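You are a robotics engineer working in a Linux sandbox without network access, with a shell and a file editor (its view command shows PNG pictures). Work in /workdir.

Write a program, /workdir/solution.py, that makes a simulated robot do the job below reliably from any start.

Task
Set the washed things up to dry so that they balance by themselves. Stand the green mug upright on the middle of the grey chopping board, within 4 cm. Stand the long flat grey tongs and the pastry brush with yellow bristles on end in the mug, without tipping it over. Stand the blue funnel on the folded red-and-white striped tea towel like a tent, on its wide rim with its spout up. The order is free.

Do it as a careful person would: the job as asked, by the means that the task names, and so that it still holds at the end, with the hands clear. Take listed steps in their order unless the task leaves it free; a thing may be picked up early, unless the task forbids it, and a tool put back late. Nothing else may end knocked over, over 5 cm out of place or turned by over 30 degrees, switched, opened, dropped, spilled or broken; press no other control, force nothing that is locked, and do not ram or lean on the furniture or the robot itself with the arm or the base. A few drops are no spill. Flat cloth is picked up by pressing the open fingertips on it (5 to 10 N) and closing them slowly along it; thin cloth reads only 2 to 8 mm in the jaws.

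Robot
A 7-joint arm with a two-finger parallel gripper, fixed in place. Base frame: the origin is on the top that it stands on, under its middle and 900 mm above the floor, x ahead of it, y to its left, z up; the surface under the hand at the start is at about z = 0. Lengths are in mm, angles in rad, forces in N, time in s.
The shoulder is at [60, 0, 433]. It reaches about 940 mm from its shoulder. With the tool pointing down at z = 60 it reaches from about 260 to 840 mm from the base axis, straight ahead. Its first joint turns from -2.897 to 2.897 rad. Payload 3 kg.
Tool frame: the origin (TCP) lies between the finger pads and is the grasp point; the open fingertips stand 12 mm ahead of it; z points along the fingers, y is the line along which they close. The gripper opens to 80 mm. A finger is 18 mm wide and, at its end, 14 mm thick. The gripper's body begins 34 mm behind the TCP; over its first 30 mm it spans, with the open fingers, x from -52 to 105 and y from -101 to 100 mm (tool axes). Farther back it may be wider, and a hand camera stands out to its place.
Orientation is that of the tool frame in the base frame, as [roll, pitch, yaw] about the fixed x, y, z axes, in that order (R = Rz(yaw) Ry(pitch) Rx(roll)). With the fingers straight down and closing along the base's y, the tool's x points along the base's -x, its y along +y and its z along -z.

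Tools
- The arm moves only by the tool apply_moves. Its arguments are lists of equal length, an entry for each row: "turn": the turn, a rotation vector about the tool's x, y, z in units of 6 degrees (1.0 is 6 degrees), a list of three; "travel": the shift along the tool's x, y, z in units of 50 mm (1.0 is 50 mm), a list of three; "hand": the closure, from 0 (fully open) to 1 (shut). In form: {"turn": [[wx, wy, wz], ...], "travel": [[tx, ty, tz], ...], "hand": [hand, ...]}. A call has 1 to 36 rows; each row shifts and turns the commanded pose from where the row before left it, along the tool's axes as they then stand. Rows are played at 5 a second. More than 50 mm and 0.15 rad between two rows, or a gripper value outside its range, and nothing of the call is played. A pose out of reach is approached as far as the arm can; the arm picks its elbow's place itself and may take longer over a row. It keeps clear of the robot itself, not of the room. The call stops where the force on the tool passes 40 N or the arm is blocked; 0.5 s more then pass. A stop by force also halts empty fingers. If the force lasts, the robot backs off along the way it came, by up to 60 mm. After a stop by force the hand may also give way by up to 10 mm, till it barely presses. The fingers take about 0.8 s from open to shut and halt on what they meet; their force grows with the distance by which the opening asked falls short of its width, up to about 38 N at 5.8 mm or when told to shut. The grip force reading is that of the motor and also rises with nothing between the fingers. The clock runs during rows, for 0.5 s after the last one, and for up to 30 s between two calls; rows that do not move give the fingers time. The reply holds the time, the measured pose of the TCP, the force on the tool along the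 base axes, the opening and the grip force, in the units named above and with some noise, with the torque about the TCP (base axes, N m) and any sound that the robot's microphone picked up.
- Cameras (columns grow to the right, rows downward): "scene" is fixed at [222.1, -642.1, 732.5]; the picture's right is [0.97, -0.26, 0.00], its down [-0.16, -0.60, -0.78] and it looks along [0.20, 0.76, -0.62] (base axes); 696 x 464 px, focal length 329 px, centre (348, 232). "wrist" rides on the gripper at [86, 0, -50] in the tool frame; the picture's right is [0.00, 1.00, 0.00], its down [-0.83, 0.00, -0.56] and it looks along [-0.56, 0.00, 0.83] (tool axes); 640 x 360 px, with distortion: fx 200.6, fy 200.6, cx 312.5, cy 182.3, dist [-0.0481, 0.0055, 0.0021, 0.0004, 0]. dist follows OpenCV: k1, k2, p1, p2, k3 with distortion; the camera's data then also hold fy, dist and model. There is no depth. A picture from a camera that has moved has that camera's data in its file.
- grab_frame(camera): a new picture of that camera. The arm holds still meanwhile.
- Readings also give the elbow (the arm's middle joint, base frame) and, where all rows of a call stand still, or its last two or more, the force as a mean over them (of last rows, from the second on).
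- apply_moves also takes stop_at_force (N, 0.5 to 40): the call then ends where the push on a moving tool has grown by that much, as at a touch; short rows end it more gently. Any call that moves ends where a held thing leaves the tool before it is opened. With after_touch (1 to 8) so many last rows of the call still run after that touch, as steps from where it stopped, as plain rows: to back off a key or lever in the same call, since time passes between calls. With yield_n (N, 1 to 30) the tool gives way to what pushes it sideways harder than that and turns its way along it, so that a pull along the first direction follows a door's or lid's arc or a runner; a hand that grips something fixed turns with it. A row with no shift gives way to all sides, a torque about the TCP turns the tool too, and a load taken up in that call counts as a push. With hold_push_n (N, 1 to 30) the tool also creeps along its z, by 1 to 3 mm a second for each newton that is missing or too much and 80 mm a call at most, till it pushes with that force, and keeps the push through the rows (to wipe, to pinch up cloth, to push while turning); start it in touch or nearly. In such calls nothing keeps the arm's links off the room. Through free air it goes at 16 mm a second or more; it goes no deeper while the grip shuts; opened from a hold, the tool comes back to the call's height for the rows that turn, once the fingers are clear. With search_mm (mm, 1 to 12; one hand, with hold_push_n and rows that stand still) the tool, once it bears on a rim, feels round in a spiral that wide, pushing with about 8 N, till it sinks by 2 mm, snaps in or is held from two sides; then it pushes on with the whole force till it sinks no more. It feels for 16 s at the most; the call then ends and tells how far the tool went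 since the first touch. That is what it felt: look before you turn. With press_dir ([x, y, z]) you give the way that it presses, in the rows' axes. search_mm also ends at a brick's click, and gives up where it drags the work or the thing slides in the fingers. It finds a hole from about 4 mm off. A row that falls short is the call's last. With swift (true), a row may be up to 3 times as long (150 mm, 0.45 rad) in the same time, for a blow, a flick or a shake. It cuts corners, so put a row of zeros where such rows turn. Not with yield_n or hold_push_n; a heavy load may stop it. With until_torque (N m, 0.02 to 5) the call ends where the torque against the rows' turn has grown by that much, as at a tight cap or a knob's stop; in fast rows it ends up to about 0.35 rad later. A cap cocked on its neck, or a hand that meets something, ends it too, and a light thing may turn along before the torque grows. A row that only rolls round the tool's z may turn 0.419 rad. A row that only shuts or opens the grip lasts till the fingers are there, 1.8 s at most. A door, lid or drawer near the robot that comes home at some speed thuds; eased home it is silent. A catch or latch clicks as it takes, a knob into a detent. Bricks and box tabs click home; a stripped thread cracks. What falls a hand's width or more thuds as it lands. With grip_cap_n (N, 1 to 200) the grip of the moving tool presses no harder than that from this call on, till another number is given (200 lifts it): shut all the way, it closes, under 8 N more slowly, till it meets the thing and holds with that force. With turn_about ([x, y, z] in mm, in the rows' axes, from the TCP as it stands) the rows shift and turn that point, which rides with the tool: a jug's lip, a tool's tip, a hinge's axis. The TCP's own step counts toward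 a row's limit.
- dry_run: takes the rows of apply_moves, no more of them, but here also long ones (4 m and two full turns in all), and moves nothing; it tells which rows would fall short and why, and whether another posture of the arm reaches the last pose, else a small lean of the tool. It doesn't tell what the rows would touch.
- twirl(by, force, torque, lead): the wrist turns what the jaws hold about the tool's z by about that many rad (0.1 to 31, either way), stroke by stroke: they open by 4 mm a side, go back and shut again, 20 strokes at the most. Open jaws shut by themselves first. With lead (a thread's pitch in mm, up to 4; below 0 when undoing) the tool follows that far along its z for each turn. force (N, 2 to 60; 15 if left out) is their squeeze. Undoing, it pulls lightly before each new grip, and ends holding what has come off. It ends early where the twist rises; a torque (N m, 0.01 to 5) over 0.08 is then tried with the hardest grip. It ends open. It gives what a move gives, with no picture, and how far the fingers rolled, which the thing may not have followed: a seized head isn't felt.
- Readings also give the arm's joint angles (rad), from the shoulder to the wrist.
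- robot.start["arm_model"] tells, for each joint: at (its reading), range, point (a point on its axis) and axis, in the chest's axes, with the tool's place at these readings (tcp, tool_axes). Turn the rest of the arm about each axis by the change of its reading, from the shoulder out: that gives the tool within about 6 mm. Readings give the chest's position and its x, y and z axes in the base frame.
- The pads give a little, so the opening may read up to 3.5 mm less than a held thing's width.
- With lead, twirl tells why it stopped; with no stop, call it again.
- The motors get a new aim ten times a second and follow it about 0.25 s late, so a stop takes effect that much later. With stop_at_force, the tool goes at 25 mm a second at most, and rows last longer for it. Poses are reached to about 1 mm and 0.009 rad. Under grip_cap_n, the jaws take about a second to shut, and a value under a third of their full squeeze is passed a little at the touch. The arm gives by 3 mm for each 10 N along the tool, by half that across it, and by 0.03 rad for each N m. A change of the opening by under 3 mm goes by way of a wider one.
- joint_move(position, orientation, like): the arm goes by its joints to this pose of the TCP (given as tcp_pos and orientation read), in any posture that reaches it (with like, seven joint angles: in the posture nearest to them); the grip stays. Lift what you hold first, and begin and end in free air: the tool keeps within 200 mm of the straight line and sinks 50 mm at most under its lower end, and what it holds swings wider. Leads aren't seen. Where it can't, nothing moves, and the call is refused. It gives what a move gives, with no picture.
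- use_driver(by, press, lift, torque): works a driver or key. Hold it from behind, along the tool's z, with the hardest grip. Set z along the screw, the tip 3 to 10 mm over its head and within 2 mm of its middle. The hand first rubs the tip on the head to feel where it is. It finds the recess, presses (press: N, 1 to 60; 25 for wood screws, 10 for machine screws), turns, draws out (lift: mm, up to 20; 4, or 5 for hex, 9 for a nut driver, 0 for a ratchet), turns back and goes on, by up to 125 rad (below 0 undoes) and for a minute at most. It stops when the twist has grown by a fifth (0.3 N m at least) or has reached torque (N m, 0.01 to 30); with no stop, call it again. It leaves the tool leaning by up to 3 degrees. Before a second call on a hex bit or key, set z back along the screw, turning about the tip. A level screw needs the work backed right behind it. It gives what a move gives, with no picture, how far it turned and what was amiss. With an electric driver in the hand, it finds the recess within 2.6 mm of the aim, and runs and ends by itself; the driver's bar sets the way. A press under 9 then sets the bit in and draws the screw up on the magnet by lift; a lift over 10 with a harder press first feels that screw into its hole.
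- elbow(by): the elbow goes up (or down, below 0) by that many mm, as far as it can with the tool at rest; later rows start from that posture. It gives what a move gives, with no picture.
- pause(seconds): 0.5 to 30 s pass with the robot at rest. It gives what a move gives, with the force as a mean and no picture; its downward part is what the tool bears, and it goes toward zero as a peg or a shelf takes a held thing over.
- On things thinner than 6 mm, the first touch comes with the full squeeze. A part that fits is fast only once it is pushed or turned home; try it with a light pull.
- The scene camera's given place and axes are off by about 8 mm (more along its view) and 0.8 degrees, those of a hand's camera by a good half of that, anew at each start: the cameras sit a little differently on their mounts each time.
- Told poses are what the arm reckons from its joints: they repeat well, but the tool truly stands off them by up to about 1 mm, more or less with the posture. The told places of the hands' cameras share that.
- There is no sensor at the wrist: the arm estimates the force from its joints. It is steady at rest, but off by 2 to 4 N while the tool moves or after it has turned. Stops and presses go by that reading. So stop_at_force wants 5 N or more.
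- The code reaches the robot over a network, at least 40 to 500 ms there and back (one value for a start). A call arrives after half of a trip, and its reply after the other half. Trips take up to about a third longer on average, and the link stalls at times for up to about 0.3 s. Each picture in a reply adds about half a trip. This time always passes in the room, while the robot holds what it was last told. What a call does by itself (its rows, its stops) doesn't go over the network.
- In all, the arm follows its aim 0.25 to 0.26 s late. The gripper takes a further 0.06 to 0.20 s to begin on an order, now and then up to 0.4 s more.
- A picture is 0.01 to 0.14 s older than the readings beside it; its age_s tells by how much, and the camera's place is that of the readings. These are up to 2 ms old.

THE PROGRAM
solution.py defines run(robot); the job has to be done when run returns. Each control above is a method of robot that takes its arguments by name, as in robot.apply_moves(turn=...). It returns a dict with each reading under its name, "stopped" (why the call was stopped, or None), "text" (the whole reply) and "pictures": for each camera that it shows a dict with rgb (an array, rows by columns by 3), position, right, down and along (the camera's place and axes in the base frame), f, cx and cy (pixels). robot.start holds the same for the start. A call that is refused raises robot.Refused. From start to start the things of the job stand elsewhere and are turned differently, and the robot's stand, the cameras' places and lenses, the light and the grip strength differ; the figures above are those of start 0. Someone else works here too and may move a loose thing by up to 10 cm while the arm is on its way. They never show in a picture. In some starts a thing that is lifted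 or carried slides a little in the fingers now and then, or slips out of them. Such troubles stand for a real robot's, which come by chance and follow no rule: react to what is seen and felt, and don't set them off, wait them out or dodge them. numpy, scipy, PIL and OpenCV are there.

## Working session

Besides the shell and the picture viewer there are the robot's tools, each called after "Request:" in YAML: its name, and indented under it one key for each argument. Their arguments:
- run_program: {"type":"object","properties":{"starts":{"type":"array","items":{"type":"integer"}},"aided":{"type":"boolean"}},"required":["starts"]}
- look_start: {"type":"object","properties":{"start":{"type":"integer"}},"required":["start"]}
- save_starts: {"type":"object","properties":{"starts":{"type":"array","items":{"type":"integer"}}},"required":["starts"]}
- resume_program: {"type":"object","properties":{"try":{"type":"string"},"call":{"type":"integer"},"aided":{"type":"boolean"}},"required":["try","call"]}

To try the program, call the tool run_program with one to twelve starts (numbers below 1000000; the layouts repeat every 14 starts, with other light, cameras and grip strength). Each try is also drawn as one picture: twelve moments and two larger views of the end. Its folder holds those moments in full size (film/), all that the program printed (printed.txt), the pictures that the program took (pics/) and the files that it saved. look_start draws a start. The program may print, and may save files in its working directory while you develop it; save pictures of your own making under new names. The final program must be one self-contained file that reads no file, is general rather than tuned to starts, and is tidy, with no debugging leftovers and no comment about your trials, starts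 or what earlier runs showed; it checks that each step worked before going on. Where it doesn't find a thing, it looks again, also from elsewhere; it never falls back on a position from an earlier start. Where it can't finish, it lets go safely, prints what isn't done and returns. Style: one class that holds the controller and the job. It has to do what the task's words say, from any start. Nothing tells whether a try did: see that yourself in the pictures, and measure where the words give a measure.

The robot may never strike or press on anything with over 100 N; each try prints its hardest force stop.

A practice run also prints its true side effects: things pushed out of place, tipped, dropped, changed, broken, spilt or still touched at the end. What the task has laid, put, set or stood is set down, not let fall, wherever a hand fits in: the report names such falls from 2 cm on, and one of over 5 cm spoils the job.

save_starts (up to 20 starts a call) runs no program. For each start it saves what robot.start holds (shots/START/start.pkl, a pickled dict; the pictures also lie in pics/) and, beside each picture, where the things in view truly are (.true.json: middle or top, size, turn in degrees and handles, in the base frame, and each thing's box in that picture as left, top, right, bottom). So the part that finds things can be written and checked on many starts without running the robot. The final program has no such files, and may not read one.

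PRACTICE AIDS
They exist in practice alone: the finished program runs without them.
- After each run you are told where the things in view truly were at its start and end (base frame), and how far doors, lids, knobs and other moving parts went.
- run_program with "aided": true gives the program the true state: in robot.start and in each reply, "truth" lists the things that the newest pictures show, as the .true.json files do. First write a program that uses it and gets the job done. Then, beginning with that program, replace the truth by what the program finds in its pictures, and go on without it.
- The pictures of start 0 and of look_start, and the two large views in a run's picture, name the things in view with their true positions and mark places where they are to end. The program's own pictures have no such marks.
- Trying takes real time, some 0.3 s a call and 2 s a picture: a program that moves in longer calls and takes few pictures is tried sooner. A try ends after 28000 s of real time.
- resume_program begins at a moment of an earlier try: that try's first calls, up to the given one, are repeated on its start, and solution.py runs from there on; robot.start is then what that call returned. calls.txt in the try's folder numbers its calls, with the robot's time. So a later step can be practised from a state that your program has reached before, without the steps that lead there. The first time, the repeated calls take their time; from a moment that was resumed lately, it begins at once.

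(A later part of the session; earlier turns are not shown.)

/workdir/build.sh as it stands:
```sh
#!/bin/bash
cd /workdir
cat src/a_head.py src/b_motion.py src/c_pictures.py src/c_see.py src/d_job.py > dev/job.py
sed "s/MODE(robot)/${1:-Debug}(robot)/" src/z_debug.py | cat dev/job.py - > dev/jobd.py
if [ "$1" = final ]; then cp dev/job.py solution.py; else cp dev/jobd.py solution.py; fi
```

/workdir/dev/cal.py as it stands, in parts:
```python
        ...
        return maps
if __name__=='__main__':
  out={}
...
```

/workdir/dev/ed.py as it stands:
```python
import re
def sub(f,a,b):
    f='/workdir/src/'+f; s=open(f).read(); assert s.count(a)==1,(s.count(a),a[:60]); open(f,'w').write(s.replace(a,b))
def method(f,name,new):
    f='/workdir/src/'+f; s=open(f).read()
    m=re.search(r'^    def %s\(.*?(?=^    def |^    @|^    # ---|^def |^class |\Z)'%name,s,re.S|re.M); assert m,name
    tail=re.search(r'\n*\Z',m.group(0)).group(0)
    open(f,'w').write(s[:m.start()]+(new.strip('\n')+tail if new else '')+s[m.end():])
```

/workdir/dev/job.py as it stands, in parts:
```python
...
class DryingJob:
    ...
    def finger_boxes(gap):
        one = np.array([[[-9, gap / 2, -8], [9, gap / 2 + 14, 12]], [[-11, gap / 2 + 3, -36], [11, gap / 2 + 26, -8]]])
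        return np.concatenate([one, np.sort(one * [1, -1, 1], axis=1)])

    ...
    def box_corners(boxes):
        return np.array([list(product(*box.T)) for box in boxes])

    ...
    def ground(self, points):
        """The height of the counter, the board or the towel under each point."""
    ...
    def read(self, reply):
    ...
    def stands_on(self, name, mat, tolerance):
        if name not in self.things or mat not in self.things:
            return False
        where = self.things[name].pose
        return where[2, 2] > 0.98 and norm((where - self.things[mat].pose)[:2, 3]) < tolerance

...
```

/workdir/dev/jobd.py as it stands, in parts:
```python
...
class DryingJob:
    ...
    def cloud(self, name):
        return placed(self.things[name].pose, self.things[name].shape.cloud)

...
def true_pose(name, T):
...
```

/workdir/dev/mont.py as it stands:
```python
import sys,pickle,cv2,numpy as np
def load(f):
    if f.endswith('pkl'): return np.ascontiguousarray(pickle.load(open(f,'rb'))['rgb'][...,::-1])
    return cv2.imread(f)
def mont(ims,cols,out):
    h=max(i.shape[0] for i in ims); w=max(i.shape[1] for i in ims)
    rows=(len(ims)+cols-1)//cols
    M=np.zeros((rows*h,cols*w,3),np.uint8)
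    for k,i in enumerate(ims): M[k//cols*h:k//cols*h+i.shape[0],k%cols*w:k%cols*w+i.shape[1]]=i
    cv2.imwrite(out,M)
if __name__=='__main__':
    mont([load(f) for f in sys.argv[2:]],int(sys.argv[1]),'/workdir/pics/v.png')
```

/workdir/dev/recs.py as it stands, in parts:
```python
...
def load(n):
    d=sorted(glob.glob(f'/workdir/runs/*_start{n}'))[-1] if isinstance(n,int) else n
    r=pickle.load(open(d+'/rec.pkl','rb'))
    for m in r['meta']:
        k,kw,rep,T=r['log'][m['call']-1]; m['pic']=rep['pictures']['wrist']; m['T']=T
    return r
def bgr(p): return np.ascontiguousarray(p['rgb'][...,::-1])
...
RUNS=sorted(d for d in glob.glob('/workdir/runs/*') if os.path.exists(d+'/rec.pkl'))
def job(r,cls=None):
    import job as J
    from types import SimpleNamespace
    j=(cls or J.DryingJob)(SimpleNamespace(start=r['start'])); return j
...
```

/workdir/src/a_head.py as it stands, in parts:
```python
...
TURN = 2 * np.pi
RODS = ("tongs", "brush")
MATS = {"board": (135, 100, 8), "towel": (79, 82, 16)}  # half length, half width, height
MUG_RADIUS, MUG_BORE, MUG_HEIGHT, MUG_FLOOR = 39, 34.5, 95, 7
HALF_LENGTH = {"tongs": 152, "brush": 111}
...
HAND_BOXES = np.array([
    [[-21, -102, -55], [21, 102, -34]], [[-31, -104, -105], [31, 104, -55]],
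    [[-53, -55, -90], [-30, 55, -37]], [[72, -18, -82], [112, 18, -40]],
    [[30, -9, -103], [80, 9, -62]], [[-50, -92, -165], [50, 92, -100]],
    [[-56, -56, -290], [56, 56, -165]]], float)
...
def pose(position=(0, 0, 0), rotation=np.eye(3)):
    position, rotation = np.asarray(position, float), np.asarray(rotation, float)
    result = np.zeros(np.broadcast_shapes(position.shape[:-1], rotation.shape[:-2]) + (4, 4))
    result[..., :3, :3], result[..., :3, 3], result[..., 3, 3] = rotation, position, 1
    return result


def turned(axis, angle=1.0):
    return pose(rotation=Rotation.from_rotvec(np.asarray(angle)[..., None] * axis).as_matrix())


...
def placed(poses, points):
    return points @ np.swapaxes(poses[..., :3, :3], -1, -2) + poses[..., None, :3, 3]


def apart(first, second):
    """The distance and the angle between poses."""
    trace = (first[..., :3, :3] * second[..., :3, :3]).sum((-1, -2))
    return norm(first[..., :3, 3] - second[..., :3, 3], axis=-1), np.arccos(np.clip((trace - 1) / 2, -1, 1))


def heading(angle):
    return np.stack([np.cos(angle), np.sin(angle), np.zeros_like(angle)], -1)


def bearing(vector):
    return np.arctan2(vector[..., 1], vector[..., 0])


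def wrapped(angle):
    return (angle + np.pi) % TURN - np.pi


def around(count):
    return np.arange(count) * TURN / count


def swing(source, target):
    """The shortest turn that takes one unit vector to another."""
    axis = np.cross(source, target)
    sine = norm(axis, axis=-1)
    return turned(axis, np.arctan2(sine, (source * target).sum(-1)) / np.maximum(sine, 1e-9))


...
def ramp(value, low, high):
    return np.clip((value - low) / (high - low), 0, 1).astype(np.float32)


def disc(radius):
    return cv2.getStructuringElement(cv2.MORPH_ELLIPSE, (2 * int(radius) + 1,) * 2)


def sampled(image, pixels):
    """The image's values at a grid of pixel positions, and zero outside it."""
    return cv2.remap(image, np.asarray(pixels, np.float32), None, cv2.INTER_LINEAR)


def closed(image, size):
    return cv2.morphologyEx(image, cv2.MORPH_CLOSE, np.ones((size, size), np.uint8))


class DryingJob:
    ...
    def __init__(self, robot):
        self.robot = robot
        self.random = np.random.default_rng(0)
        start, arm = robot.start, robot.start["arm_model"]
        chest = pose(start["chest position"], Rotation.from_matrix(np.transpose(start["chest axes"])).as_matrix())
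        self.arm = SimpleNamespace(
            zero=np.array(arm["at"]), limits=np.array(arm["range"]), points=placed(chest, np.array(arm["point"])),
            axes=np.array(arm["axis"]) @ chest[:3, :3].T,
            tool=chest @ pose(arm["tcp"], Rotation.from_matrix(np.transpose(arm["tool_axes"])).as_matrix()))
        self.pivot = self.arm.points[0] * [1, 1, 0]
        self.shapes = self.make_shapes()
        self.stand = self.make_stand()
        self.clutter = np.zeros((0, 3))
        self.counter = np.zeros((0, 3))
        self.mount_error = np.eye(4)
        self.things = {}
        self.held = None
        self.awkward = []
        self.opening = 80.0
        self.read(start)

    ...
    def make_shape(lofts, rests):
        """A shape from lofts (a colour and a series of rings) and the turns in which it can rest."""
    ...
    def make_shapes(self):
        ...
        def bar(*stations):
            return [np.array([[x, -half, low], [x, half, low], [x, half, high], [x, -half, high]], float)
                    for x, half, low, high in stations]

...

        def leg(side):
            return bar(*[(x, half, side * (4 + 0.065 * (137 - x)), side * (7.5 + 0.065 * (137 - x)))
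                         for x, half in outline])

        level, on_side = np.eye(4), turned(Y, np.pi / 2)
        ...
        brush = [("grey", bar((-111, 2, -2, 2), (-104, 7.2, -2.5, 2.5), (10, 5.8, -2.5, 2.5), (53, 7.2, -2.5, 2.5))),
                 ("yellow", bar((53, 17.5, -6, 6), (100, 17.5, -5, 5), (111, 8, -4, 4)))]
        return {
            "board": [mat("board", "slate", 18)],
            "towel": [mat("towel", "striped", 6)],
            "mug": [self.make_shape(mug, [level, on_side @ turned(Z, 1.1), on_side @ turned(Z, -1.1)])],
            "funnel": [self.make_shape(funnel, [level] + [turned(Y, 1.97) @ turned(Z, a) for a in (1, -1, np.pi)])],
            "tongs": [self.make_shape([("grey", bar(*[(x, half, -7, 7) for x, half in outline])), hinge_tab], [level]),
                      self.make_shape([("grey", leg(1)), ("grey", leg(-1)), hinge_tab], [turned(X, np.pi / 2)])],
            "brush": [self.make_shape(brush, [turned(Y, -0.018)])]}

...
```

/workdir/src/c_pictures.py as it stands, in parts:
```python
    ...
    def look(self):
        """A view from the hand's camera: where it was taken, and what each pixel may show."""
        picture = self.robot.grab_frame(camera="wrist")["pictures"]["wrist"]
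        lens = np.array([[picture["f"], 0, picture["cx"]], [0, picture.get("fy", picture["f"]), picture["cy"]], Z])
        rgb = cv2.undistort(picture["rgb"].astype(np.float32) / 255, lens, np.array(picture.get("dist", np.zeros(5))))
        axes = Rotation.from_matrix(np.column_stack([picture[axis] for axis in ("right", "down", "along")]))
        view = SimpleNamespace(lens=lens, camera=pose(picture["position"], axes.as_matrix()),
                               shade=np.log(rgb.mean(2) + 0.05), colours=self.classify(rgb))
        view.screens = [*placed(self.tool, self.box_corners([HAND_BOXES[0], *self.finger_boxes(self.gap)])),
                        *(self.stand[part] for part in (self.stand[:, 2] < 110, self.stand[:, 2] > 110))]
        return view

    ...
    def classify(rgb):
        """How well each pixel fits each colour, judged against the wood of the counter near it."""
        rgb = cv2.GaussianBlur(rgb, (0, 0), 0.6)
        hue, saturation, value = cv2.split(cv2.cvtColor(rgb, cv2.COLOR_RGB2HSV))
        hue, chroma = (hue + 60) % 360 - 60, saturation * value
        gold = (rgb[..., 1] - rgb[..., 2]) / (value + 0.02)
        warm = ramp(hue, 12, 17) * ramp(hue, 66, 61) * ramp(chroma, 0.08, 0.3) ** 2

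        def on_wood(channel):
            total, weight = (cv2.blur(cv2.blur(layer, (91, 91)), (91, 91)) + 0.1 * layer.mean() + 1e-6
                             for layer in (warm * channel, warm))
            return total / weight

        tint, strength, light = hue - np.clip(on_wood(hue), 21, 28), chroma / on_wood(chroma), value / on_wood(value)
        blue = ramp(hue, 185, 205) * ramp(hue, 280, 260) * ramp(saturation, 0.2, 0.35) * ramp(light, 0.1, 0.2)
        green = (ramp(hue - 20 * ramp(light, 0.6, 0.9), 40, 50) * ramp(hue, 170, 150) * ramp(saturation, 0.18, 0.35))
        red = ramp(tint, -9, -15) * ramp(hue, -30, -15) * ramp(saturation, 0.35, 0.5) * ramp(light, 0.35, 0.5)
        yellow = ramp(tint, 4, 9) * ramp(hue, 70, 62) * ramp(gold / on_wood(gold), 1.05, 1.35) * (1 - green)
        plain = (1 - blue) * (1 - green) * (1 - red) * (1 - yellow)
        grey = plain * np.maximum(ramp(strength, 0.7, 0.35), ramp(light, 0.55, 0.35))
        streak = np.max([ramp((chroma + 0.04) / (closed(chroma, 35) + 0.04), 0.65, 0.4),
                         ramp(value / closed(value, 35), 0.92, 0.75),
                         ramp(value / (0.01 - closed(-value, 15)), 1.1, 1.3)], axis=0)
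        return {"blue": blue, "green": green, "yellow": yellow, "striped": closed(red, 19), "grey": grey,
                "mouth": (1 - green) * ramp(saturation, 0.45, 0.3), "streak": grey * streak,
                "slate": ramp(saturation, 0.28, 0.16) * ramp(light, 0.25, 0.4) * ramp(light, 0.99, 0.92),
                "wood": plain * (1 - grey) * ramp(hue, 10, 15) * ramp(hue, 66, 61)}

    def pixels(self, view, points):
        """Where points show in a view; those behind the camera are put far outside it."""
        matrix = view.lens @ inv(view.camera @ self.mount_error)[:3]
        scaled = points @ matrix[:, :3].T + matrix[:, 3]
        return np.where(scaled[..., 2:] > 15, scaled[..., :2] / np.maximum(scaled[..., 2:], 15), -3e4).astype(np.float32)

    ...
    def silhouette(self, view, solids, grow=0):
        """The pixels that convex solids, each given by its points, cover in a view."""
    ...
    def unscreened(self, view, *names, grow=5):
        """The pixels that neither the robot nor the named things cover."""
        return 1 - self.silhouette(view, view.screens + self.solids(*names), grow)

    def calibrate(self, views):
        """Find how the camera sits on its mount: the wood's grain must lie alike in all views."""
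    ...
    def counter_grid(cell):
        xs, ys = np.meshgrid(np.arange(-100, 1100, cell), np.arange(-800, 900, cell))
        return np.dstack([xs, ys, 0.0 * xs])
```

View /workdir/pics/v.png

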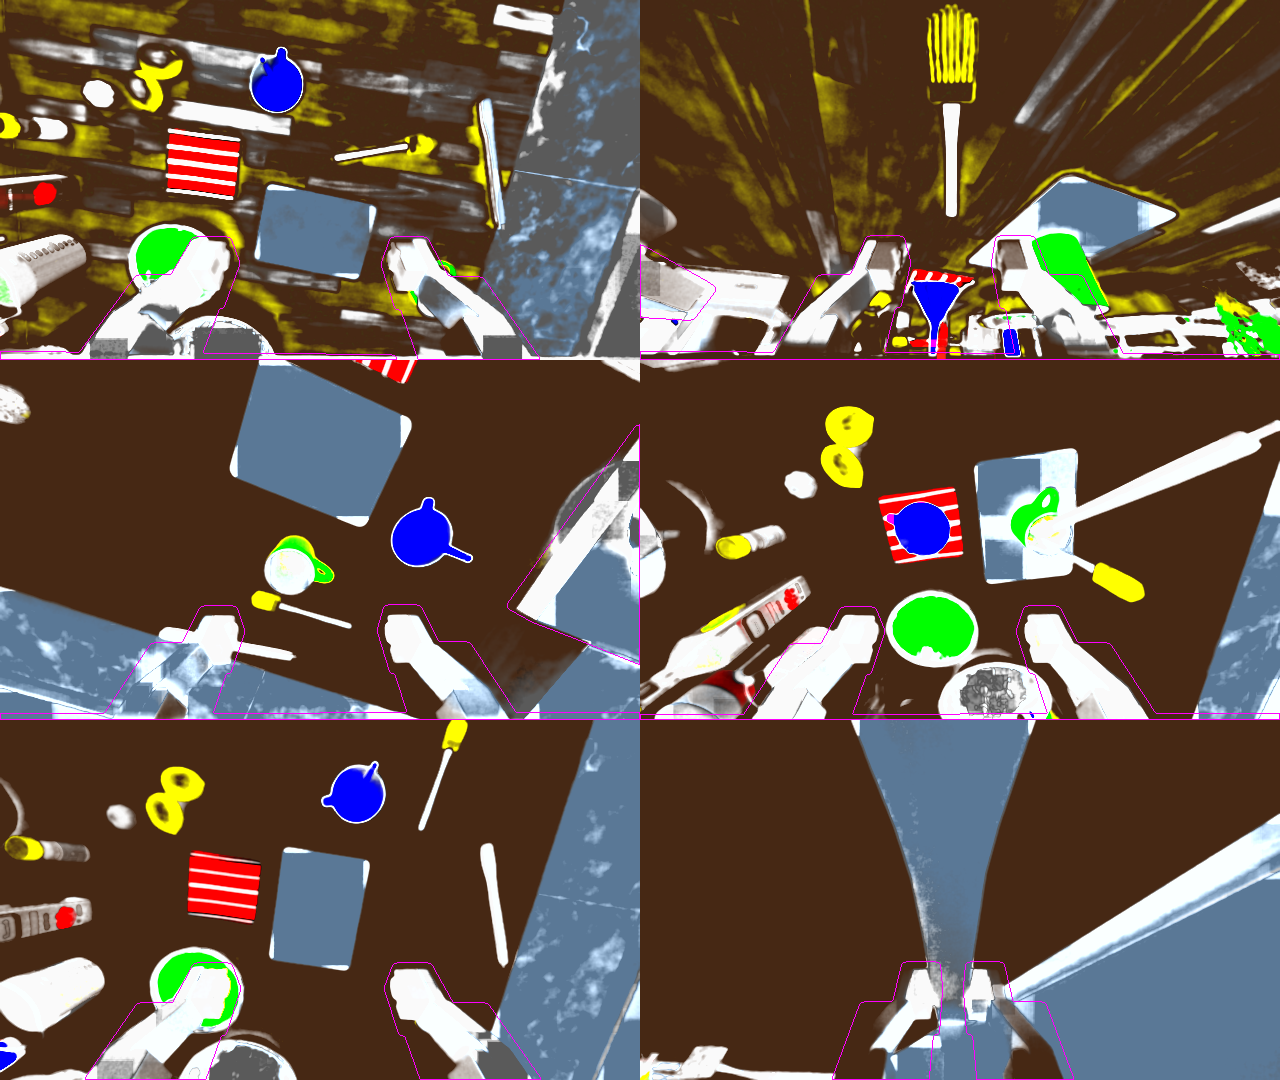

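```bash
cd /workdir && python - <<'E'
import sys; sys.path.insert(0,'dev')
from ed import *
sub('c_pictures.py','''        view.screens = [*placed(self.tool, self.box_corners([HAND_BOXES[0], *self.finger_boxes(self.gap)])),
                        *(self.stand[part] for part in (self.stand[:, 2] < 110, self.stand[:, 2] > 110))]
''','''        hand = placed(self.tool, self.box_corners([*self.finger_boxes(self.gap), HAND_BOXES[0]]).reshape(-1, 3))
        view.screens = [*np.split(hand, [16, 32]), self.stand[self.stand[:, 2] < 110], self.stand[self.stand[:, 2] > 110]]
''')
sub('c_pictures.py','closed(chroma, 35)','closed(chroma, 25)')
sub('c_pictures.py','closed(value, 35)','closed(value, 19)')
sub('c_pictures.py','"streak": grey * streak','"streak": grey * (0.3 + 0.7 * streak)')
sub('c_pictures.py','"yellow": yellow,','"yellow": closed(yellow, 5),')
sub('a_head.py','''        def leg(side):
            return bar(*[(x, half, side * (4 + 0.065 * (137 - x)), side * (7.5 + 0.065 * (137 - x)))
                         for x, half in outline])
''','''        def open_tongs(spread, rest):
            legs = [("grey", bar(*[(x, half, side * (4 + spread * (137 - x)), side * (7.5 + spread * (137 - x)))
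                                   for x, half in outline])) for side in (1, -1)]
            return self.make_shape([*legs, hinge_tab], [rest])
''')
sub('a_head.py','''self.make_shape([("grey", leg(1)), ("grey", leg(-1)), hinge_tab], [turned(X, np.pi / 2)])],''','''open_tongs(0.028, turned(Y, 0.028)), open_tongs(0.065, turned(X, np.pi / 2))],''')
E
cat > src/c_find.py <<'E'
    # ------------------------------------------------------------------ finding things

    def fused(self, views, colour, points):
        """How much of a colour the views show at each of a grid of points, and how many views show it."""
        layers = sum(sampled(np.dstack([view.colours[colour] * view.clear, view.clear]), self.pixels(view, points))
                     for view in views)
        return layers[..., 0], layers[..., 1]

    def best_covering(self, views, shape, poses, count, spacing):
        """A few of the poses, well apart, in which the shape covers most of its own colours."""
        scores = []
        for part in np.array_split(poses, len(poses) // 4000 + 1):
            sums = [np.sum(self.fused(views, colour.replace("grey", "streak"), placed(part, core)), axis=2) / len(core)
                    for colour, core in shape.cores.items()]
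            scores.extend(np.prod([shown / (seen + 0.3) + 0.1 for shown, seen in sums], axis=0))
        poses, chosen = poses[np.argsort(scores)[::-1]], []
        while len(poses) and len(chosen) < count:
            chosen.append(poses[0])
            poses = poses[apart(poses, poses[0])[0] > spacing]
        return chosen

    def resting_guesses(self, views, shape, count):
        """Random poses on the counter, most of them where the views show the shape's main colour."""
        colour, core = next(iter(shape.cores.items()))
        anchors = placed(shape.rests, core).mean(1)
        grid = self.counter_grid(5)
        shown, seen = self.fused(views, colour.replace("grey", "streak"), grid + Z * anchors[0, 2])
        weights = ((shown / (seen + 0.3)) ** 4 * (norm(grid - self.pivot, axis=2) < 980)).ravel().astype(float) + 1e-9
        spots = self.random.choice(grid.reshape(-1, 3), count, p=weights / weights.sum())
        rests = self.random.choice(pose(anchors * [-1, -1, 0]) @ shape.rests, count)
        return pose(spots) @ turned(Z, self.random.uniform(0, TURN, count)) @ rests

    def leaning_guesses(self, name, count):
        """Random poses of a rod that stands in the mug."""
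        radii = (MUG_BORE - 4) * self.random.random((2, count, 1)) ** 0.3
        foot, rim = self.things["mug"].pose[:3, 3] + heading(self.random.uniform(0, TURN, (2, count))) * radii
        rise = rim - foot + Z * (MUG_HEIGHT - MUG_FLOOR)
        rise /= norm(rise, axis=1, keepdims=True)
        return (pose(foot + Z * MUG_FLOOR + rise * HALF_LENGTH[name]) @ swing(X, rise * self.random.choice([1, -1], (count, 1)))
                @ turned(X, self.random.uniform(0, TURN, count)))

    def outlines(self, views, shape, where):
        """For each view and colour: points of the shape on its outline, and a short step outward at each."""
        parts = []
        for view, colour in product(views, shape.cores):
            solids = [placed(where, points) for own, points in shape.pieces if own == colour]
            points, normals = [np.zeros((0, 3))], [np.zeros((0, 2))]
            for solid in solids:
                solid = solid[self.pixels(view, solid)[:, 0] > -2e4]
                if len(solid) > 2:
                    ring = solid[cv2.convexHull(self.pixels(view, solid), returnPoints=False)[:, 0]]
                    ring = np.vstack([ring, ring[0]])
                    edges = np.diff(self.pixels(view, ring), axis=0)
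                    lengths = np.r_[0, np.cumsum(norm(edges, axis=1))]
                    marks = np.arange(0.5, lengths[-1], 3)
                    points.append(np.column_stack([np.interp(marks, lengths, values) for values in ring.T]))
                    normals.append(edges[np.searchsorted(lengths, marks) - 1, ::-1] * [1, -1])
            points, normals = np.vstack(points), np.vstack(normals)
            if not len(points):
                continue
            pixels, normals = self.pixels(view, points[None]), normals / norm(normals, axis=1, keepdims=True)
            shown = (sampled(view.clear, pixels) - sampled(self.silhouette(view, solids), pixels + 2 * normals))[0] > 0.6
            steps = normals * np.maximum(1.3, 200 / norm(points - view.camera[:3, 3], axis=1, keepdims=True))
            if shown.any():
                parts.append((view, colour, placed(inv(where), points[shown]), steps[shown]))
        return parts

    def agreement(self, outlines, poses):
        """For each pose and each point of the outlines, how clearly the thing's edge shows there (0 to 1)."""
        scores = [np.zeros((len(poses), 15))]
        for view, colour, points, steps in outlines:
            pixels, score = self.pixels(view, placed(poses, points)), 0
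            for sides in ((-1, 1), (-1.7, 2.7)):
                (inner, outer), shades = ([sampled(layer, pixels + side * steps) for side in sides]
                                          for layer in (view.colours[colour], view.shade))
                contrast = 0.8 * ramp(abs(shades[0] - shades[1]), 0.03, 0.25) * (colour in ("grey", "yellow"))
                score += inner * np.maximum(1 - outer, contrast) / 2
            scores.append(score)
        return np.hstack(scores)

    def jiggled(self, where, frame, spread):
        """The pose itself, and poses a little or a good deal off it along and about the frame's axes."""
        steps = self.random.normal(size=(120, 6)) * spread * 20 ** -self.random.random((120, 1))
        steps *= self.random.random(steps.shape) < np.linspace(0, 1, len(steps))[:, None] ** 0.5
        return frame @ pose(steps[:, :3]) @ turned(steps[:, 3:]) @ inv(frame) @ where

    def nearby(self, name, shape, where):
        """Poses near this one in which a thing can be held, lean or rest, and what speaks against each."""
        if self.held and self.held.name == name:
            axis = self.held.grip[:3, 0 if name in RODS else 2]
            frame = self.tool @ turned(Y, np.arctan2(axis[0], axis[2]))
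            poses = self.jiggled(where, frame, [5, 3, 25, 0.04, 0.3, 0.05 * (name == "mug")])
            distance, angle = apart(poses, self.tool @ self.held.grip)
            return poses, distance / 500 + angle / 5
        if name in RODS and abs(where[2, 0]) > 0.5:
            frame = where @ pose(X * np.sign(where[2, 0]) * self.random.uniform(-HALF_LENGTH[name], 50))
            poses, floor = self.jiggled(where, frame, [0, 10, 10, 0.3, 0.1, 0.1]), self.things["mug"].pose[:3, 3] + Z * MUG_FLOOR
            poses[:, 2, 3] -= placed(poses, shape.sparse)[..., 2].min(1) - floor[2]
            points = placed(poses, shape.sparse) - floor
            widest = (norm(points[..., :2], axis=2) * (points[..., 2] < MUG_HEIGHT - MUG_FLOOR)).max(1)
            return poses, np.maximum(0, widest - MUG_BORE - 2) / 50
        frame = pose(where[:3, 3]) @ turned(Z, bearing(where[:3, 0]))
        poses = self.jiggled(where, frame, [25, 15, 0, 0, 0.05 * (name in RODS), 0.12])
        if name in MATS:
            return poses, np.zeros(len(poses))
        points = placed(poses, shape.sparse)
        poses[:, 2, 3] -= (points[..., 2] - self.ground(0.9 * points + 0.1 * poses[:, None, :3, 3])).min(1)
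        return poses, poses[:, 2, 3] / 120 * (name in RODS)

    def fit(self, views, name, shape, where, rounds):
        """The thing, moved from a guess until its outline lies best on the edges in the views."""
        outlines = self.outlines(views, shape, where)
        for _ in range(rounds):
            for _ in range(2):
                poses, costs = self.nearby(name, shape, where)
                where = poses[np.argmax(self.agreement(outlines, poses).mean(1) - costs)]
            outlines = self.outlines(views, shape, where)
        scores = self.agreement(outlines, where[None])[0]
        return SimpleNamespace(pose=where, shape=shape, quality=scores.mean(), support=(scores - 0.3).sum())

    def polish(self, views, name, thing):
        """The best fit among the thing's turns about its own axis."""
        if name in RODS:
            fits = [self.fit(views, name, thing.shape, thing.pose @ turned(Z, angle), 4) for angle in around(2)]
        else:
            where = self.fit(views, name, thing.shape, thing.pose, 2).pose
            turns = turned(Z, around(24 if name not in MATS and where[2, 2] > 0.9 else 1))
            fits = [self.fit(views, name, thing.shape, where @ turn, 0) for turn in turns]
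        return self.fit(views, name, thing.shape, max(fits, key=lambda fit: fit.support).pose, 3)

    def screen(self, views, name):
        """Mark in each view the pixels in which this thing can show."""
        others = {"brush" if name == "tongs" else None, self.held.name if self.held else None} - {name}
        for view in views:
            view.clear = self.unscreened(view, *others, grow=3)

    def search(self, views, name):
        """The best fit of a thing anywhere in the views."""
        self.screen(views, name)
        guesses = [(self.things[name].shape, self.things[name].pose)] if name in self.things else []
        for shape in self.shapes[name]:
            poses = self.resting_guesses(views, shape, 40000 if name in RODS else 8000)
            poses[:, 2, 3] += self.ground(poses[:, :3, 3]) * (name not in MATS)
            guesses += [(shape, where) for where in self.best_covering(views, shape, poses, 6, 70)]
            if name in RODS and self.stands_on("mug", "board", 100):
                poses = self.leaning_guesses(name, 20000)
                guesses += [(shape, where) for where in self.best_covering(views, shape, poses, 3, 15)]
        fits = sorted((self.fit(views, name, *guess, 2) for guess in guesses), key=lambda fit: -fit.support)
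        return max((self.polish(views, name, fit) for fit in fits[:3]), key=lambda fit: fit.support)

E
sed -i 's#src/c_pictures.py src/c_see.py#src/c_pictures.py src/c_find.py src/c_see.py#' build.sh; ./build.sh Debug
cat >> dev/recs.py <<'E'
def draw(j,v,things):
    im=v.bgr.copy(); v.clear=np.ones((360,640),np.float32)
    for t in things:
        for _,c,p,s in j.outlines([v],t.shape,t.pose):
            for x,y in j.pixels(v,p@t.pose[:3,:3].T+t.pose[:3,3]).round().astype(int): cv2.circle(im,(x,y),0,(255,255,0),-1)
    return im
def err(name,t,T):
    from jobd import true_pose,bearing,wrapped
    P=true_pose(name,T)
    if P is None: return np.full(4,np.nan)
    d=t.pose[:3,3]-P[:3,3]
    if name in('tongs','brush'):
        return np.r_[d@P[:3,:3],np.degrees(np.arccos(np.clip(t.pose[:3,0]@P[:3,0],-1,1)))]
    a=np.degrees(wrapped(bearing(t.pose[:3,0])-bearing(P[:3,0])))
    return np.r_[d,(a+45)%90-45 if name in('board','towel') else a]
def fmt(e): return '(%s)'%' '.join('%.0f'%x for x in e)
E
cat > dev/t_survey.py <<'E'
import sys,time; sys.path.insert(0,'dev')
from recs import *
from multiprocessing import Pool
cv2.setNumThreads(1)
def one(d):
    r=load(d); j=job(r); t=time.time(); vs=[view(j,m) for m in r['meta'][:5]]; j.calibrate(vs); s=d.split('/')[-1]; E=[]
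    for n in ('board','towel','funnel','mug','brush','tongs'):
        f=j.things[n]=j.search(vs,n); e=err(n,f,r['meta'][4]['T']); E.append(e); s+=' %s %.2f %s'%(n[:3],f.quality,fmt(e))
    return s+' %d %.0fs'%([f.shape is x for x in j.shapes[n]].index(True),time.time()-t),E
if __name__=='__main__':
    with Pool(2) as p: R=p.map(one,[d for d in RUNS if len(sys.argv)<2 or any(d.endswith('start'+a) for a in sys.argv[1:])],1)
    for s,e in R: print(s)
    print(np.nanmedian(abs(np.array([e for s,e in R])),0).round(1).tolist())
E
OMP_NUM_THREADS=1 python dev/t_survey.py
```

```text
006_start140 boa 0.87 (1 -1 0 -0) tow 0.35 (-7 -3 0 -1) fun 0.69 (0 -1 -0 -0) mug 0.63 (2 -0 -0 2) bru 0.88 (0 -0 -0 1) ton 0.83 (1 1 1 1) 0 7s
006_start141 boa 0.36 (32 38 0 -0) tow 0.37 (5 -3 0 -0) fun 0.69 (-1 1 -0 -3) mug 0.45 (-0 2 -0 -122) bru 0.85 (3 1 -0 1) ton 0.86 (-1 1 0 0) 0 7s
006_start142 boa 0.68 (-1 -1 0 -0) tow 0.29 (8 -5 0 -4) fun 0.72 (-1 0 -0 0) mug 0.50 (0 2 -0 -1) bru 0.89 (3 -0 -0 1) ton 0.86 (1 1 0 0) 0 7s
006_start143 boa 0.50 (1 -4 0 -0) tow 0.36 (6 -4 0 -1) fun 0.58 (-3 -2 -0 -0) mug 0.57 (-2 -1 -0 -0) bru 0.84 (4 0 -0 1) ton 0.81 (4 1 0 0) 0 7s
006_start144 boa 0.24 (156 679 0 -0) tow 0.32 (-3 -7 0 0) fun 0.78 (0 -1 -0 0) mug 0.62 (-0 -0 -0 0) bru 0.90 (1 -1 -0 1) ton 0.91 (-1 1 0 0) 0 7s
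006_start151 boa 0.42 (32 -37 0 -0) tow 0.35 (7 -4 0 -1) fun 0.65 (-0 -1 -0 0) mug 0.50 (-1 1 -0 -177) bru 0.88 (2 0 -0 1) ton 0.91 (0 1 0 0) 0 7s
007_start146 boa 0.55 (0 -1 0 -1) tow 0.31 (-20 -7 0 0) fun 0.52 (1 -0 -0 -3) mug 0.50 (3 2 -0 -0) bru 0.82 (0 1 0 1) ton 0.75 (1 -1 0 1) 0 7s
007_start148 boa 0.82 (1 1 0 0) tow 0.36 (-24 -3 0 1) fun 0.60 (0 -1 -0 -1) mug 0.55 (1 1 -0 1) bru 0.85 (2 1 -0 1) ton 0.87 (0 -1 0 0) 0 7s
007_start149 boa 0.59 (-1 -4 0 -0) tow 0.34 (-8 -2 0 0) fun 0.72 (-0 -1 -0 -1) mug 0.54 (1 2 -0 1) bru 0.88 (2 -1 -0 1) ton 0.85 (-0 1 0 1) 0 7s
007_start152 boa 0.65 (0 -1 0 -0) tow 0.32 (-8 -2 0 -0) fun 0.66 (-0 0 -0 -1) mug 0.52 (2 2 -0 -3) bru 0.87 (1 -1 -0 1) ton 0.86 (3 1 0 0) 0 7s
008_start16 boa 0.68 (1 -1 0 -0) tow 0.29 (-22 -3 0 1) fun 0.71 (0 0 -0 1) mug 0.40 (2 2 -0 -1) bru 0.85 (2 -1 -0 1) ton 0.85 (4 0 1 0) 0 7s
008_start27 boa 0.83 (0 -1 0 -0) tow 0.34 (3 -7 0 -1) fun 0.67 (-0 -0 -0 -1) mug 0.49 (2 -0 -0 6) bru 0.87 (1 0 -0 1) ton 0.82 (-1 1 0 0) 0 7s
008_start31 boa 0.56 (-1 -1 0 0) tow 0.34 (6 -4 0 -0) fun 0.60 (-3 -1 -0 0) mug 0.55 (-1 0 -0 0) bru 0.88 (3 -1 -0 1) ton 0.86 (2 -1 0 0) 0 7s
008_start33 boa 0.36 (-33 35 0 -0) tow 0.37 (-24 -5 0 0) fun 0.58 (-0 -2 -0 2) mug 0.43 (0 1 -0 -1) bru 0.77 (1 -1 0 1) ton 0.60 (2 1 0 0) 0 7s
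008_start38 boa 0.73 (-1 0 0 -0) tow 0.44 (6 -3 0 -0) fun 0.79 (-1 1 -0 0) mug 0.55 (1 0 -0 0) bru 0.69 (2 1 -0 1) ton 0.85 (-2 -1 0 0) 0 7s
008_start7 boa 0.57 (0 1 0 -0) tow 0.39 (8 -4 0 -1) fun 0.64 (-1 -1 -0 -0) mug 0.56 (2 2 -0 -1) bru 0.81 (2 -1 -0 1) ton 0.88 (-1 2 0 0) 0 7s
[[1.0, 1.1, 0.0, 0.2], [7.5, 3.7, 0.0, 0.5], [0.5, 0.7, 0.3, 0.5], [1.0, 1.1, 0.2, 0.8], [1.7, 0.7, 0.3, 1.1], [1.0, 1.0, 0.1, 0.3]]
```

```bash
cd /workdir && cat > dev/show.py <<'E'
import sys,time; sys.path.insert(0,'dev')
from recs import *
from jobd import true_pose,SimpleNamespace
def crop(j,v,t,R=55,col=None):
    c=j.pixels(v,(t.shape.cloud.mean(0)@t.pose[:3,:3].T+t.pose[:3,3])[None])[0]; Z=110/R
    A=np.array([[Z,0,110-Z*c[0]],[0,Z,110-Z*c[1]]]); out=[]
    for im in (v.bgr,cv2.cvtColor((v.colours[col or next(iter(t.shape.cores))]*255).astype(np.uint8),8)):
        im=cv2.warpAffine(im,A,(220,220),flags=cv2.INTER_CUBIC)
        for _,_,p,s in j.outlines([v],t.shape,t.pose):
            for x,y in (j.pixels(v,p@t.pose[:3,:3].T+t.pose[:3,3])*Z+A[:,2]).round().astype(int): cv2.circle(im,(x,y),0,(255,0,255),-1)
        out.append(im)
    return np.vstack(out)
if __name__=='__main__':
    ims=[]
    for n,name in ((141,'mug'),(148,'towel')):
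        r=load(n); j=job(r); vs=[view(j,m) for m in r['meta'][:5]]; j.calibrate(vs); j.screen(vs,name)
        t=SimpleNamespace(pose=true_pose(name,r['meta'][4]['T']),shape=j.shapes[name][0])
        ims+=[crop(j,v,t) for v in vs]
    mont(ims,5,'pics/v.png')
E
python dev/show.py
```

```text
(no output)
```

View /workdir/pics/v.png

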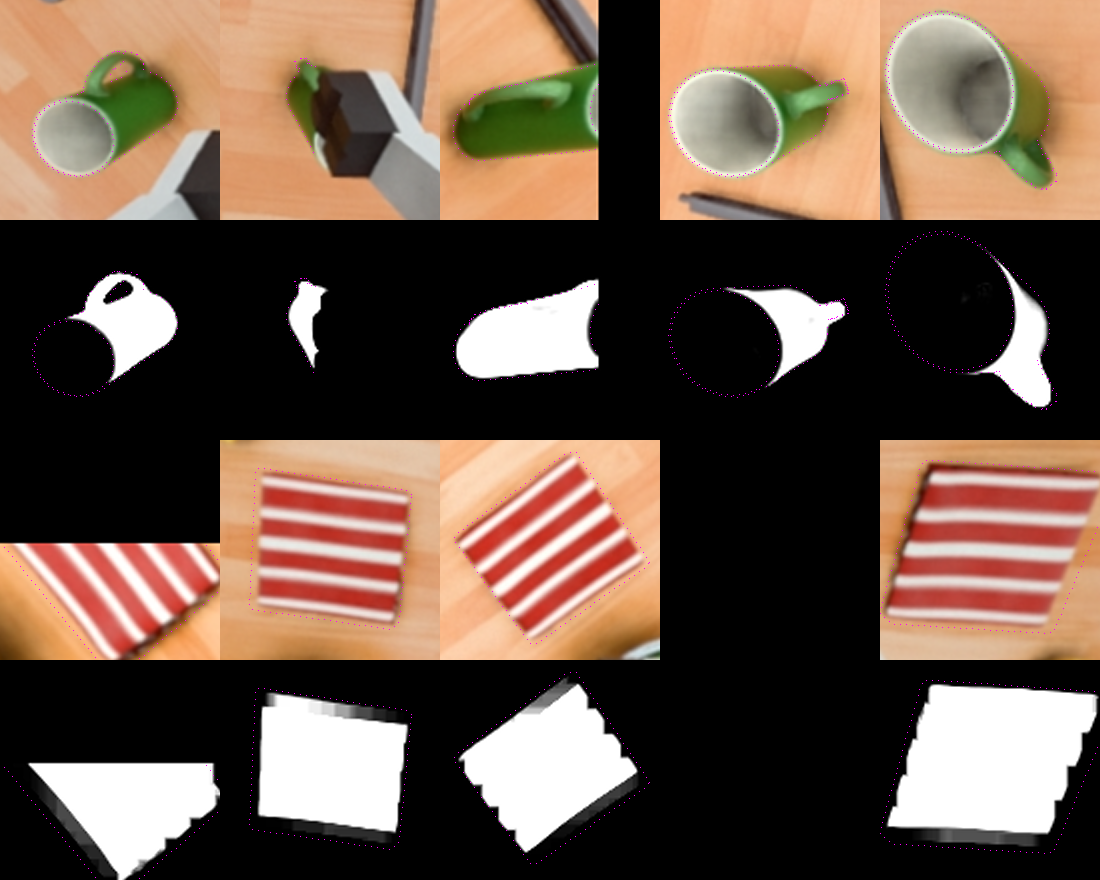

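```bash
cd /workdir && python - <<'E'
import sys; sys.path.insert(0,'dev')
from ed import *
s=open('src/c_pictures.py').read()
a=s.index('        return {"blue": blue'); b=s.index('    def pixels')
s=s[:a]+'''        slate = ramp(saturation, 0.28, 0.16) * ramp(light, 0.25, 0.4) * ramp(light, 0.99, 0.92)
        wood = plain * (1 - grey) * ramp(hue, 10, 15) * ramp(hue, 66, 61)
        return {"blue": blue, "green": green, "yellow": closed(yellow, 5), "grey": grey, "wood": wood,
                "mouth": (1 - green) * ramp(saturation, 0.45, 0.3), "streak": grey * (0.3 + 0.7 * streak),
                "slate": (1 - wood) * ramp(cv2.blur(slate, (15, 15)), 0.05, 0.2),
                "striped": (1 - wood) * (1 - yellow) * ramp(cv2.blur(red, (25, 25)), 0.05, 0.15)}

'''+s[b:]
open('src/c_pictures.py','w').write(s)
sub('a_head.py','"towel": (79, 82, 16)','"towel": (74, 77, 16)')
method('c_find.py','outlines','''
    def rim(self, view, solid):
        """Points along a convex solid's outline in a view, each followed by the way outward in the picture."""
        solid = solid[self.pixels(view, solid)[:, 0] > -2e4]
        if len(solid) < 3:
            return np.zeros((0, 5))
        corners = cv2.convexHull(self.pixels(view, solid), returnPoints=False)[:, 0]
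        ring = solid[[*corners, corners[0]]]
        edges = np.diff(self.pixels(view, ring), axis=0)
        lengths = np.r_[0, np.cumsum(norm(edges, axis=1))]
        marks = np.arange(0.5, lengths[-1], 3)
        edges = edges[np.searchsorted(lengths, marks) - 1]
        return np.column_stack([*(np.interp(marks, lengths, values) for values in ring.T),
                                edges[:, ::-1] * [1, -1] / norm(edges, axis=1, keepdims=True)])

    def outlines(self, views, shape, where):
        """For each view and colour: the shape's points on its outline, and a short step outward at each."""
        parts = []
        for view in views:
            clear = view.clear
            for colour in reversed(shape.cores):
                solids = [placed(where, points) for own, points in shape.pieces if own == colour]
                points, normals = np.hsplit(np.vstack([self.rim(view, solid) for solid in solids]), [3])
                if not len(points):
                    continue
                pixels, covered = self.pixels(view, points[None]), self.silhouette(view, solids)
                shown = (sampled(clear, pixels - 2 * normals) - sampled(covered, pixels + 2 * normals))[0] > 0.6
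                steps = normals * np.maximum(1.5, 200 / norm(points - view.camera[:3, 3], axis=1, keepdims=True))
                clear = clear - covered
                if shown.any():
                    parts.append((view, colour, placed(inv(where), points[shown]), steps[shown]))
        return parts
''')
method('c_find.py','polish','''
    def polish(self, views, name, thing):
        """The best fit among the thing's turns about its own z axis."""
        if name in RODS or name in MATS:
            turns, rounds = (0, np.pi if name in RODS else np.pi / 2), 4
        else:
            thing = self.fit(views, name, thing.shape, thing.pose, 2)
            turns, rounds = around(48 if thing.pose[2, 2] > 0.9 else 1), 0
        fits = [self.fit(views, name, thing.shape, thing.pose @ turned(Z, angle), rounds) for angle in turns]
        return self.fit(views, name, thing.shape, max(fits, key=lambda fit: fit.support).pose, 3)
''')
E
./build.sh Debug; export OMP_NUM_THREADS=1; python dev/t_survey.py
```

```text
006_start140 boa 0.96 (1 -1 0 -0) tow 0.73 (0 -1 0 -0) fun 0.74 (0 -1 -0 0) mug 0.78 (2 -0 -0 1) bru 0.90 (1 -0 -0 1) ton 0.87 (1 1 1 1) 0 8s
006_start141 boa 0.96 (-1 1 0 -0) tow 0.74 (-3 1 0 -1) fun 0.75 (-1 1 -0 -2) mug 0.73 (1 2 -0 -0) bru 0.88 (3 1 -0 1) ton 0.89 (-1 1 0 0) 0 8s
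006_start142 boa 0.96 (-1 1 0 -0) tow 0.70 (-1 1 0 0) fun 0.78 (-1 1 -0 -0) mug 0.71 (0 2 -0 -1) bru 0.91 (4 -0 -0 1) ton 0.87 (1 1 0 0) 0 8s
006_start143 boa 0.90 (-3 -1 0 -0) tow 0.66 (-3 -1 0 -1) fun 0.64 (-3 -1 -0 0) mug 0.75 (-2 -1 -0 -0) bru 0.88 (4 0 -0 1) ton 0.86 (3 1 0 0) 0 8s
006_start144 boa 0.26 (162 672 0 -0) tow 0.75 (-2 3 0 0) fun 0.82 (0 -1 -0 0) mug 0.73 (-0 -0 -0 1) bru 0.92 (1 -0 -0 1) ton 0.93 (-1 1 0 0) 0 8s
006_start151 boa 0.96 (-0 0 0 -0) tow 0.70 (-2 -0 0 -1) fun 0.71 (-0 -1 -0 0) mug 0.69 (2 2 -0 -0) bru 0.90 (2 0 -0 1) ton 0.81 (0 2 4 2) 1 8s
007_start146 boa 0.92 (0 -1 0 -0) tow 0.72 (-1 -1 0 -0) fun 0.60 (1 0 -0 0) mug 0.68 (2 2 -0 0) bru 0.84 (1 1 -0 1) ton 0.80 (-0 -1 0 1) 0 8s
007_start148 boa 0.97 (1 1 0 0) tow 0.66 (-2 -0 0 -1) fun 0.67 (0 -1 -0 0) mug 0.72 (1 1 -0 1) bru 0.90 (3 1 -0 1) ton 0.90 (0 -1 0 0) 0 8s
007_start149 boa 0.94 (-0 -0 0 0) tow 0.69 (-1 4 0 -0) fun 0.77 (-0 -1 -0 -1) mug 0.77 (1 2 -0 1) bru 0.91 (2 -1 -0 1) ton 0.88 (-1 1 0 1) 0 8s
007_start152 boa 0.93 (1 0 0 -0) tow 0.75 (0 1 0 0) fun 0.73 (0 0 -0 -0) mug 0.69 (1 2 -0 -3) bru 0.90 (2 -1 -0 1) ton 0.89 (3 1 0 0) 0 9s
008_start16 boa 0.95 (1 -0 0 -0) tow 0.73 (1 0 0 0) fun 0.77 (0 0 -0 -1) mug 0.57 (2 1 -0 -1) bru 0.88 (2 -1 -0 1) ton 0.75 (3 0 5 2) 1 7s
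008_start27 boa 0.95 (0 -1 0 -0) tow 0.82 (-2 -1 0 -0) fun 0.74 (0 -0 -0 -0) mug 0.64 (1 -0 -0 4) bru 0.89 (2 0 -0 1) ton 0.86 (-1 1 0 0) 0 8s
008_start31 boa 0.94 (-2 -0 0 -0) tow 0.63 (-4 -1 0 -0) fun 0.66 (-3 -1 -0 0) mug 0.74 (-0 0 -0 -0) bru 0.90 (4 -1 -0 1) ton 0.89 (1 -1 0 0) 0 8s
008_start33 boa 0.78 (2 -1 0 -0) tow 0.64 (1 -3 0 0) fun 0.65 (-0 -1 -0 -1) mug 0.56 (0 0 -0 -1) bru 0.80 (2 -1 -0 1) ton 0.66 (2 1 0 0) 0 8s
008_start38 boa 0.97 (-1 0 0 -0) tow 0.77 (-2 1 0 -1) fun 0.84 (-0 1 -0 0) mug 0.74 (0 0 -0 0) bru 0.73 (3 1 -0 1) ton 0.87 (-3 -1 0 0) 0 9s
008_start7 boa 0.95 (0 1 0 -0) tow 0.74 (-1 0 0 -1) fun 0.70 (-1 -0 -0 -0) mug 0.74 (1 1 -0 -1) bru 0.86 (3 -1 -0 1) ton 0.91 (-2 2 0 0) 0 8s
[[0.7, 0.6, 0.0, 0.1], [1.4, 0.8, 0.0, 0.3], [0.5, 0.6, 0.3, 0.3], [1.1, 1.1, 0.2, 0.6], [2.4, 0.7, 0.3, 1.1], [0.8, 0.9, 0.0, 0.3]]
```

```bash
cd /workdir && python - <<'E'
import sys; sys.path.insert(0,'dev')
from ed import *
sub('c_find.py','quality=scores.mean(), support=(scores - 0.3).sum())','''quality=scores.mean(), length=len(scores))

    @staticmethod
    def ranked(fits):
        """The fits, with the one that explains most of the edges first."""
        par = 0.6 * max(fit.quality for fit in fits)
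        return sorted(fits, key=lambda fit: fit.length * (par - fit.quality))''')
sub('c_find.py','max(fits, key=lambda fit: fit.support).pose, 3)','self.ranked(fits)[0].pose, 3)')
sub('c_find.py','''        fits = sorted((self.fit(views, name, *guess, 2) for guess in guesses), key=lambda fit: -fit.support)
        return max((self.polish(views, name, fit) for fit in fits[:3]), key=lambda fit: fit.support)
''','''        fits = self.ranked([self.fit(views, name, *guess, 2) for guess in guesses])
        return self.ranked([self.polish(views, name, fit) for fit in fits[:3]])[0]

    def refit(self, views, name):
        """The best fit of a thing near where it is thought to be."""
        self.screen(views, name)
        thing = self.things[name]
        return self.fit(views, name, thing.shape, thing.pose, 8)

    def map_counter(self, views):
        """Note where the counter is bare, and how far it reaches."""
        self.screen(views, None)
        grid = self.counter_grid(5)
        shown, seen = self.fused(views, "wood", grid)
        bare = cv2.morphologyEx((shown > 0.6 * seen + 0.1).astype(np.uint8), cv2.MORPH_OPEN, disc(2))
        patches = [patch for patch in cv2.findContours(bare, cv2.RETR_EXTERNAL, cv2.CHAIN_APPROX_SIMPLE)[0]
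                   if cv2.contourArea(patch) > 300]
        if not patches:
            raise RuntimeError("the counter doesn't show in the pictures")
        self.counter = grid[bare > 0]
        self.on_counter = cv2.fillConvexPoly(0 * bare, cv2.convexHull(np.vstack(patches)), 1)

    def map_clutter(self, views):
        """Note the space that other things may fill: no view shows the wood or a known thing through it."""
        grid, layers = self.counter_grid(15), []
        top = self.counter_grid(5)[cv2.erode(self.on_counter, disc(3)) > 0]
        for view in views:
            view.clear = self.unscreened(view, "mug", "funnel")
            other = (view.colours["wood"] < 0.5) * self.silhouette(view, [top]) * self.unscreened(view, *self.things)
            view.colours["other"] = closed(cv2.morphologyEx(other, cv2.MORPH_OPEN, disc(2)), 9)
        for height in range(20, 260, 25):
            shown, seen = self.fused(views, "other", grid + Z * height)
            layers.append(grid[(shown > 1.5) & (shown > seen - 0.5)] + Z * height)
        self.clutter = np.vstack(layers)
''')
sub('c_find.py','''        weights = ((shown / (seen + 0.3)) ** 4 * (norm(grid - self.pivot, axis=2) < 980)).ravel().astype(float) + 1e-9
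''','''        in_reach = cv2.dilate(self.on_counter, disc(4)) * (norm(grid - self.pivot, axis=2) < 980)
        weights = ((shown / (seen + 0.3)) ** 4 * in_reach).ravel().astype(float) + 1e-9
''')
sub('a_head.py','''        self.counter = np.zeros((0, 3))
''','''        self.counter = np.zeros((0, 3))
        self.on_counter = None
''')
E
./build.sh Debug; export OMP_NUM_THREADS=1
cat > dev/t_survey.py <<'E'
import sys,time; sys.path.insert(0,'dev')
from recs import *
from multiprocessing import Pool
cv2.setNumThreads(1)
def topview(j):
    im=np.zeros((340,240,3),np.uint8); im[j.on_counter>0]=(40,40,40); ix=lambda P:(np.clip((P[:,1]+800)//5,0,339).astype(int),np.clip((P[:,0]+100)//5,0,239).astype(int))
    im[ix(j.counter)]=(40,80,130)
    for p in j.clutter:
        y,x=ix(p[None]); im[y[0]-1:y[0]+2,x[0]-1:x[0]+2]=cv2.applyColorMap(np.uint8([[p[2]]]),cv2.COLORMAP_JET)
    for n in j.things: im[ix(j.cloud(n))]=255
    return cv2.resize(im,None,fx=1.5,fy=1.5)
def one(d):
    r=load(d); j=job(r); t=time.time(); k=[i for i,m in enumerate(r['meta']) if 'survey' not in m['why']]; k=k[0] if k else len(r['meta'])
    vs=[view(j,m) for m in r['meta'][:k]]; j.calibrate(vs); j.map_counter(vs); s=d.split('/')[-1]; E=[]
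    for n in ('board','towel','funnel','mug','brush','tongs'):
        f=j.things[n]=j.search(vs,n); e=err(n,f,r['meta'][k-1]['T']); E.append(np.r_[e,f.quality])
        if f.quality<.6 or abs(e).max()>4: s+=' %s %.2f %s'%(n[:3],f.quality,fmt(e))
    j.map_clutter(vs)
    pickle.dump(dict(mount_error=j.mount_error,on_counter=j.on_counter,counter=j.counter,clutter=j.clutter),open(d+'/state.pkl','wb'))
    return s+' %d %.0fs'%([f.shape is x for x in j.shapes[n]].index(True),time.time()-t),E,topview(j)
if __name__=='__main__':
    with Pool(2) as p: R=p.map(one,[d for d in RUNS if len(sys.argv)<2 or any(d.endswith('start'+a) or '/'+a+'_' in d for a in sys.argv[1:])],1)
    print('; '.join(r[0] for r in R))
    print(np.nanmedian(abs(np.array([r[1] for r in R])),0).round(2).tolist())
    mont([r[2] for r in R[:8]],4,'pics/v.png')
E
python dev/t_survey.py
```

```text
006_start140 0 8s; 006_start141 0 8s; 006_start142 bru 0.91 (4 -0 -0 1) 0 8s; 006_start143 bru 0.88 (4 0 -0 1) 0 9s; 006_start144 0 7s; 006_start151 0 8s; 007_start146 0 8s; 007_start148 0 8s; 007_start149 tow 0.69 (-1 4 0 -0) 0 8s; 007_start152 0 8s; 008_start16 mug 0.57 (2 1 -0 -1) 0 8s; 008_start27 mug 0.64 (1 -0 -0 4) 0 8s; 008_start31 0 8s; 008_start33 mug 0.57 (1 1 -0 -1) 0 8s; 008_start38 0 9s; 008_start7 0 9s
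[[0.62, 0.55, 0.0, 0.11, 0.95], [1.42, 0.81, 0.0, 0.26, 0.72], [0.46, 0.65, 0.3, 0.26, 0.73], [1.11, 1.11, 0.2, 0.61, 0.72], [2.33, 0.72, 0.33, 1.14, 0.89], [0.92, 1.05, 0.04, 0.31, 0.88]]
```

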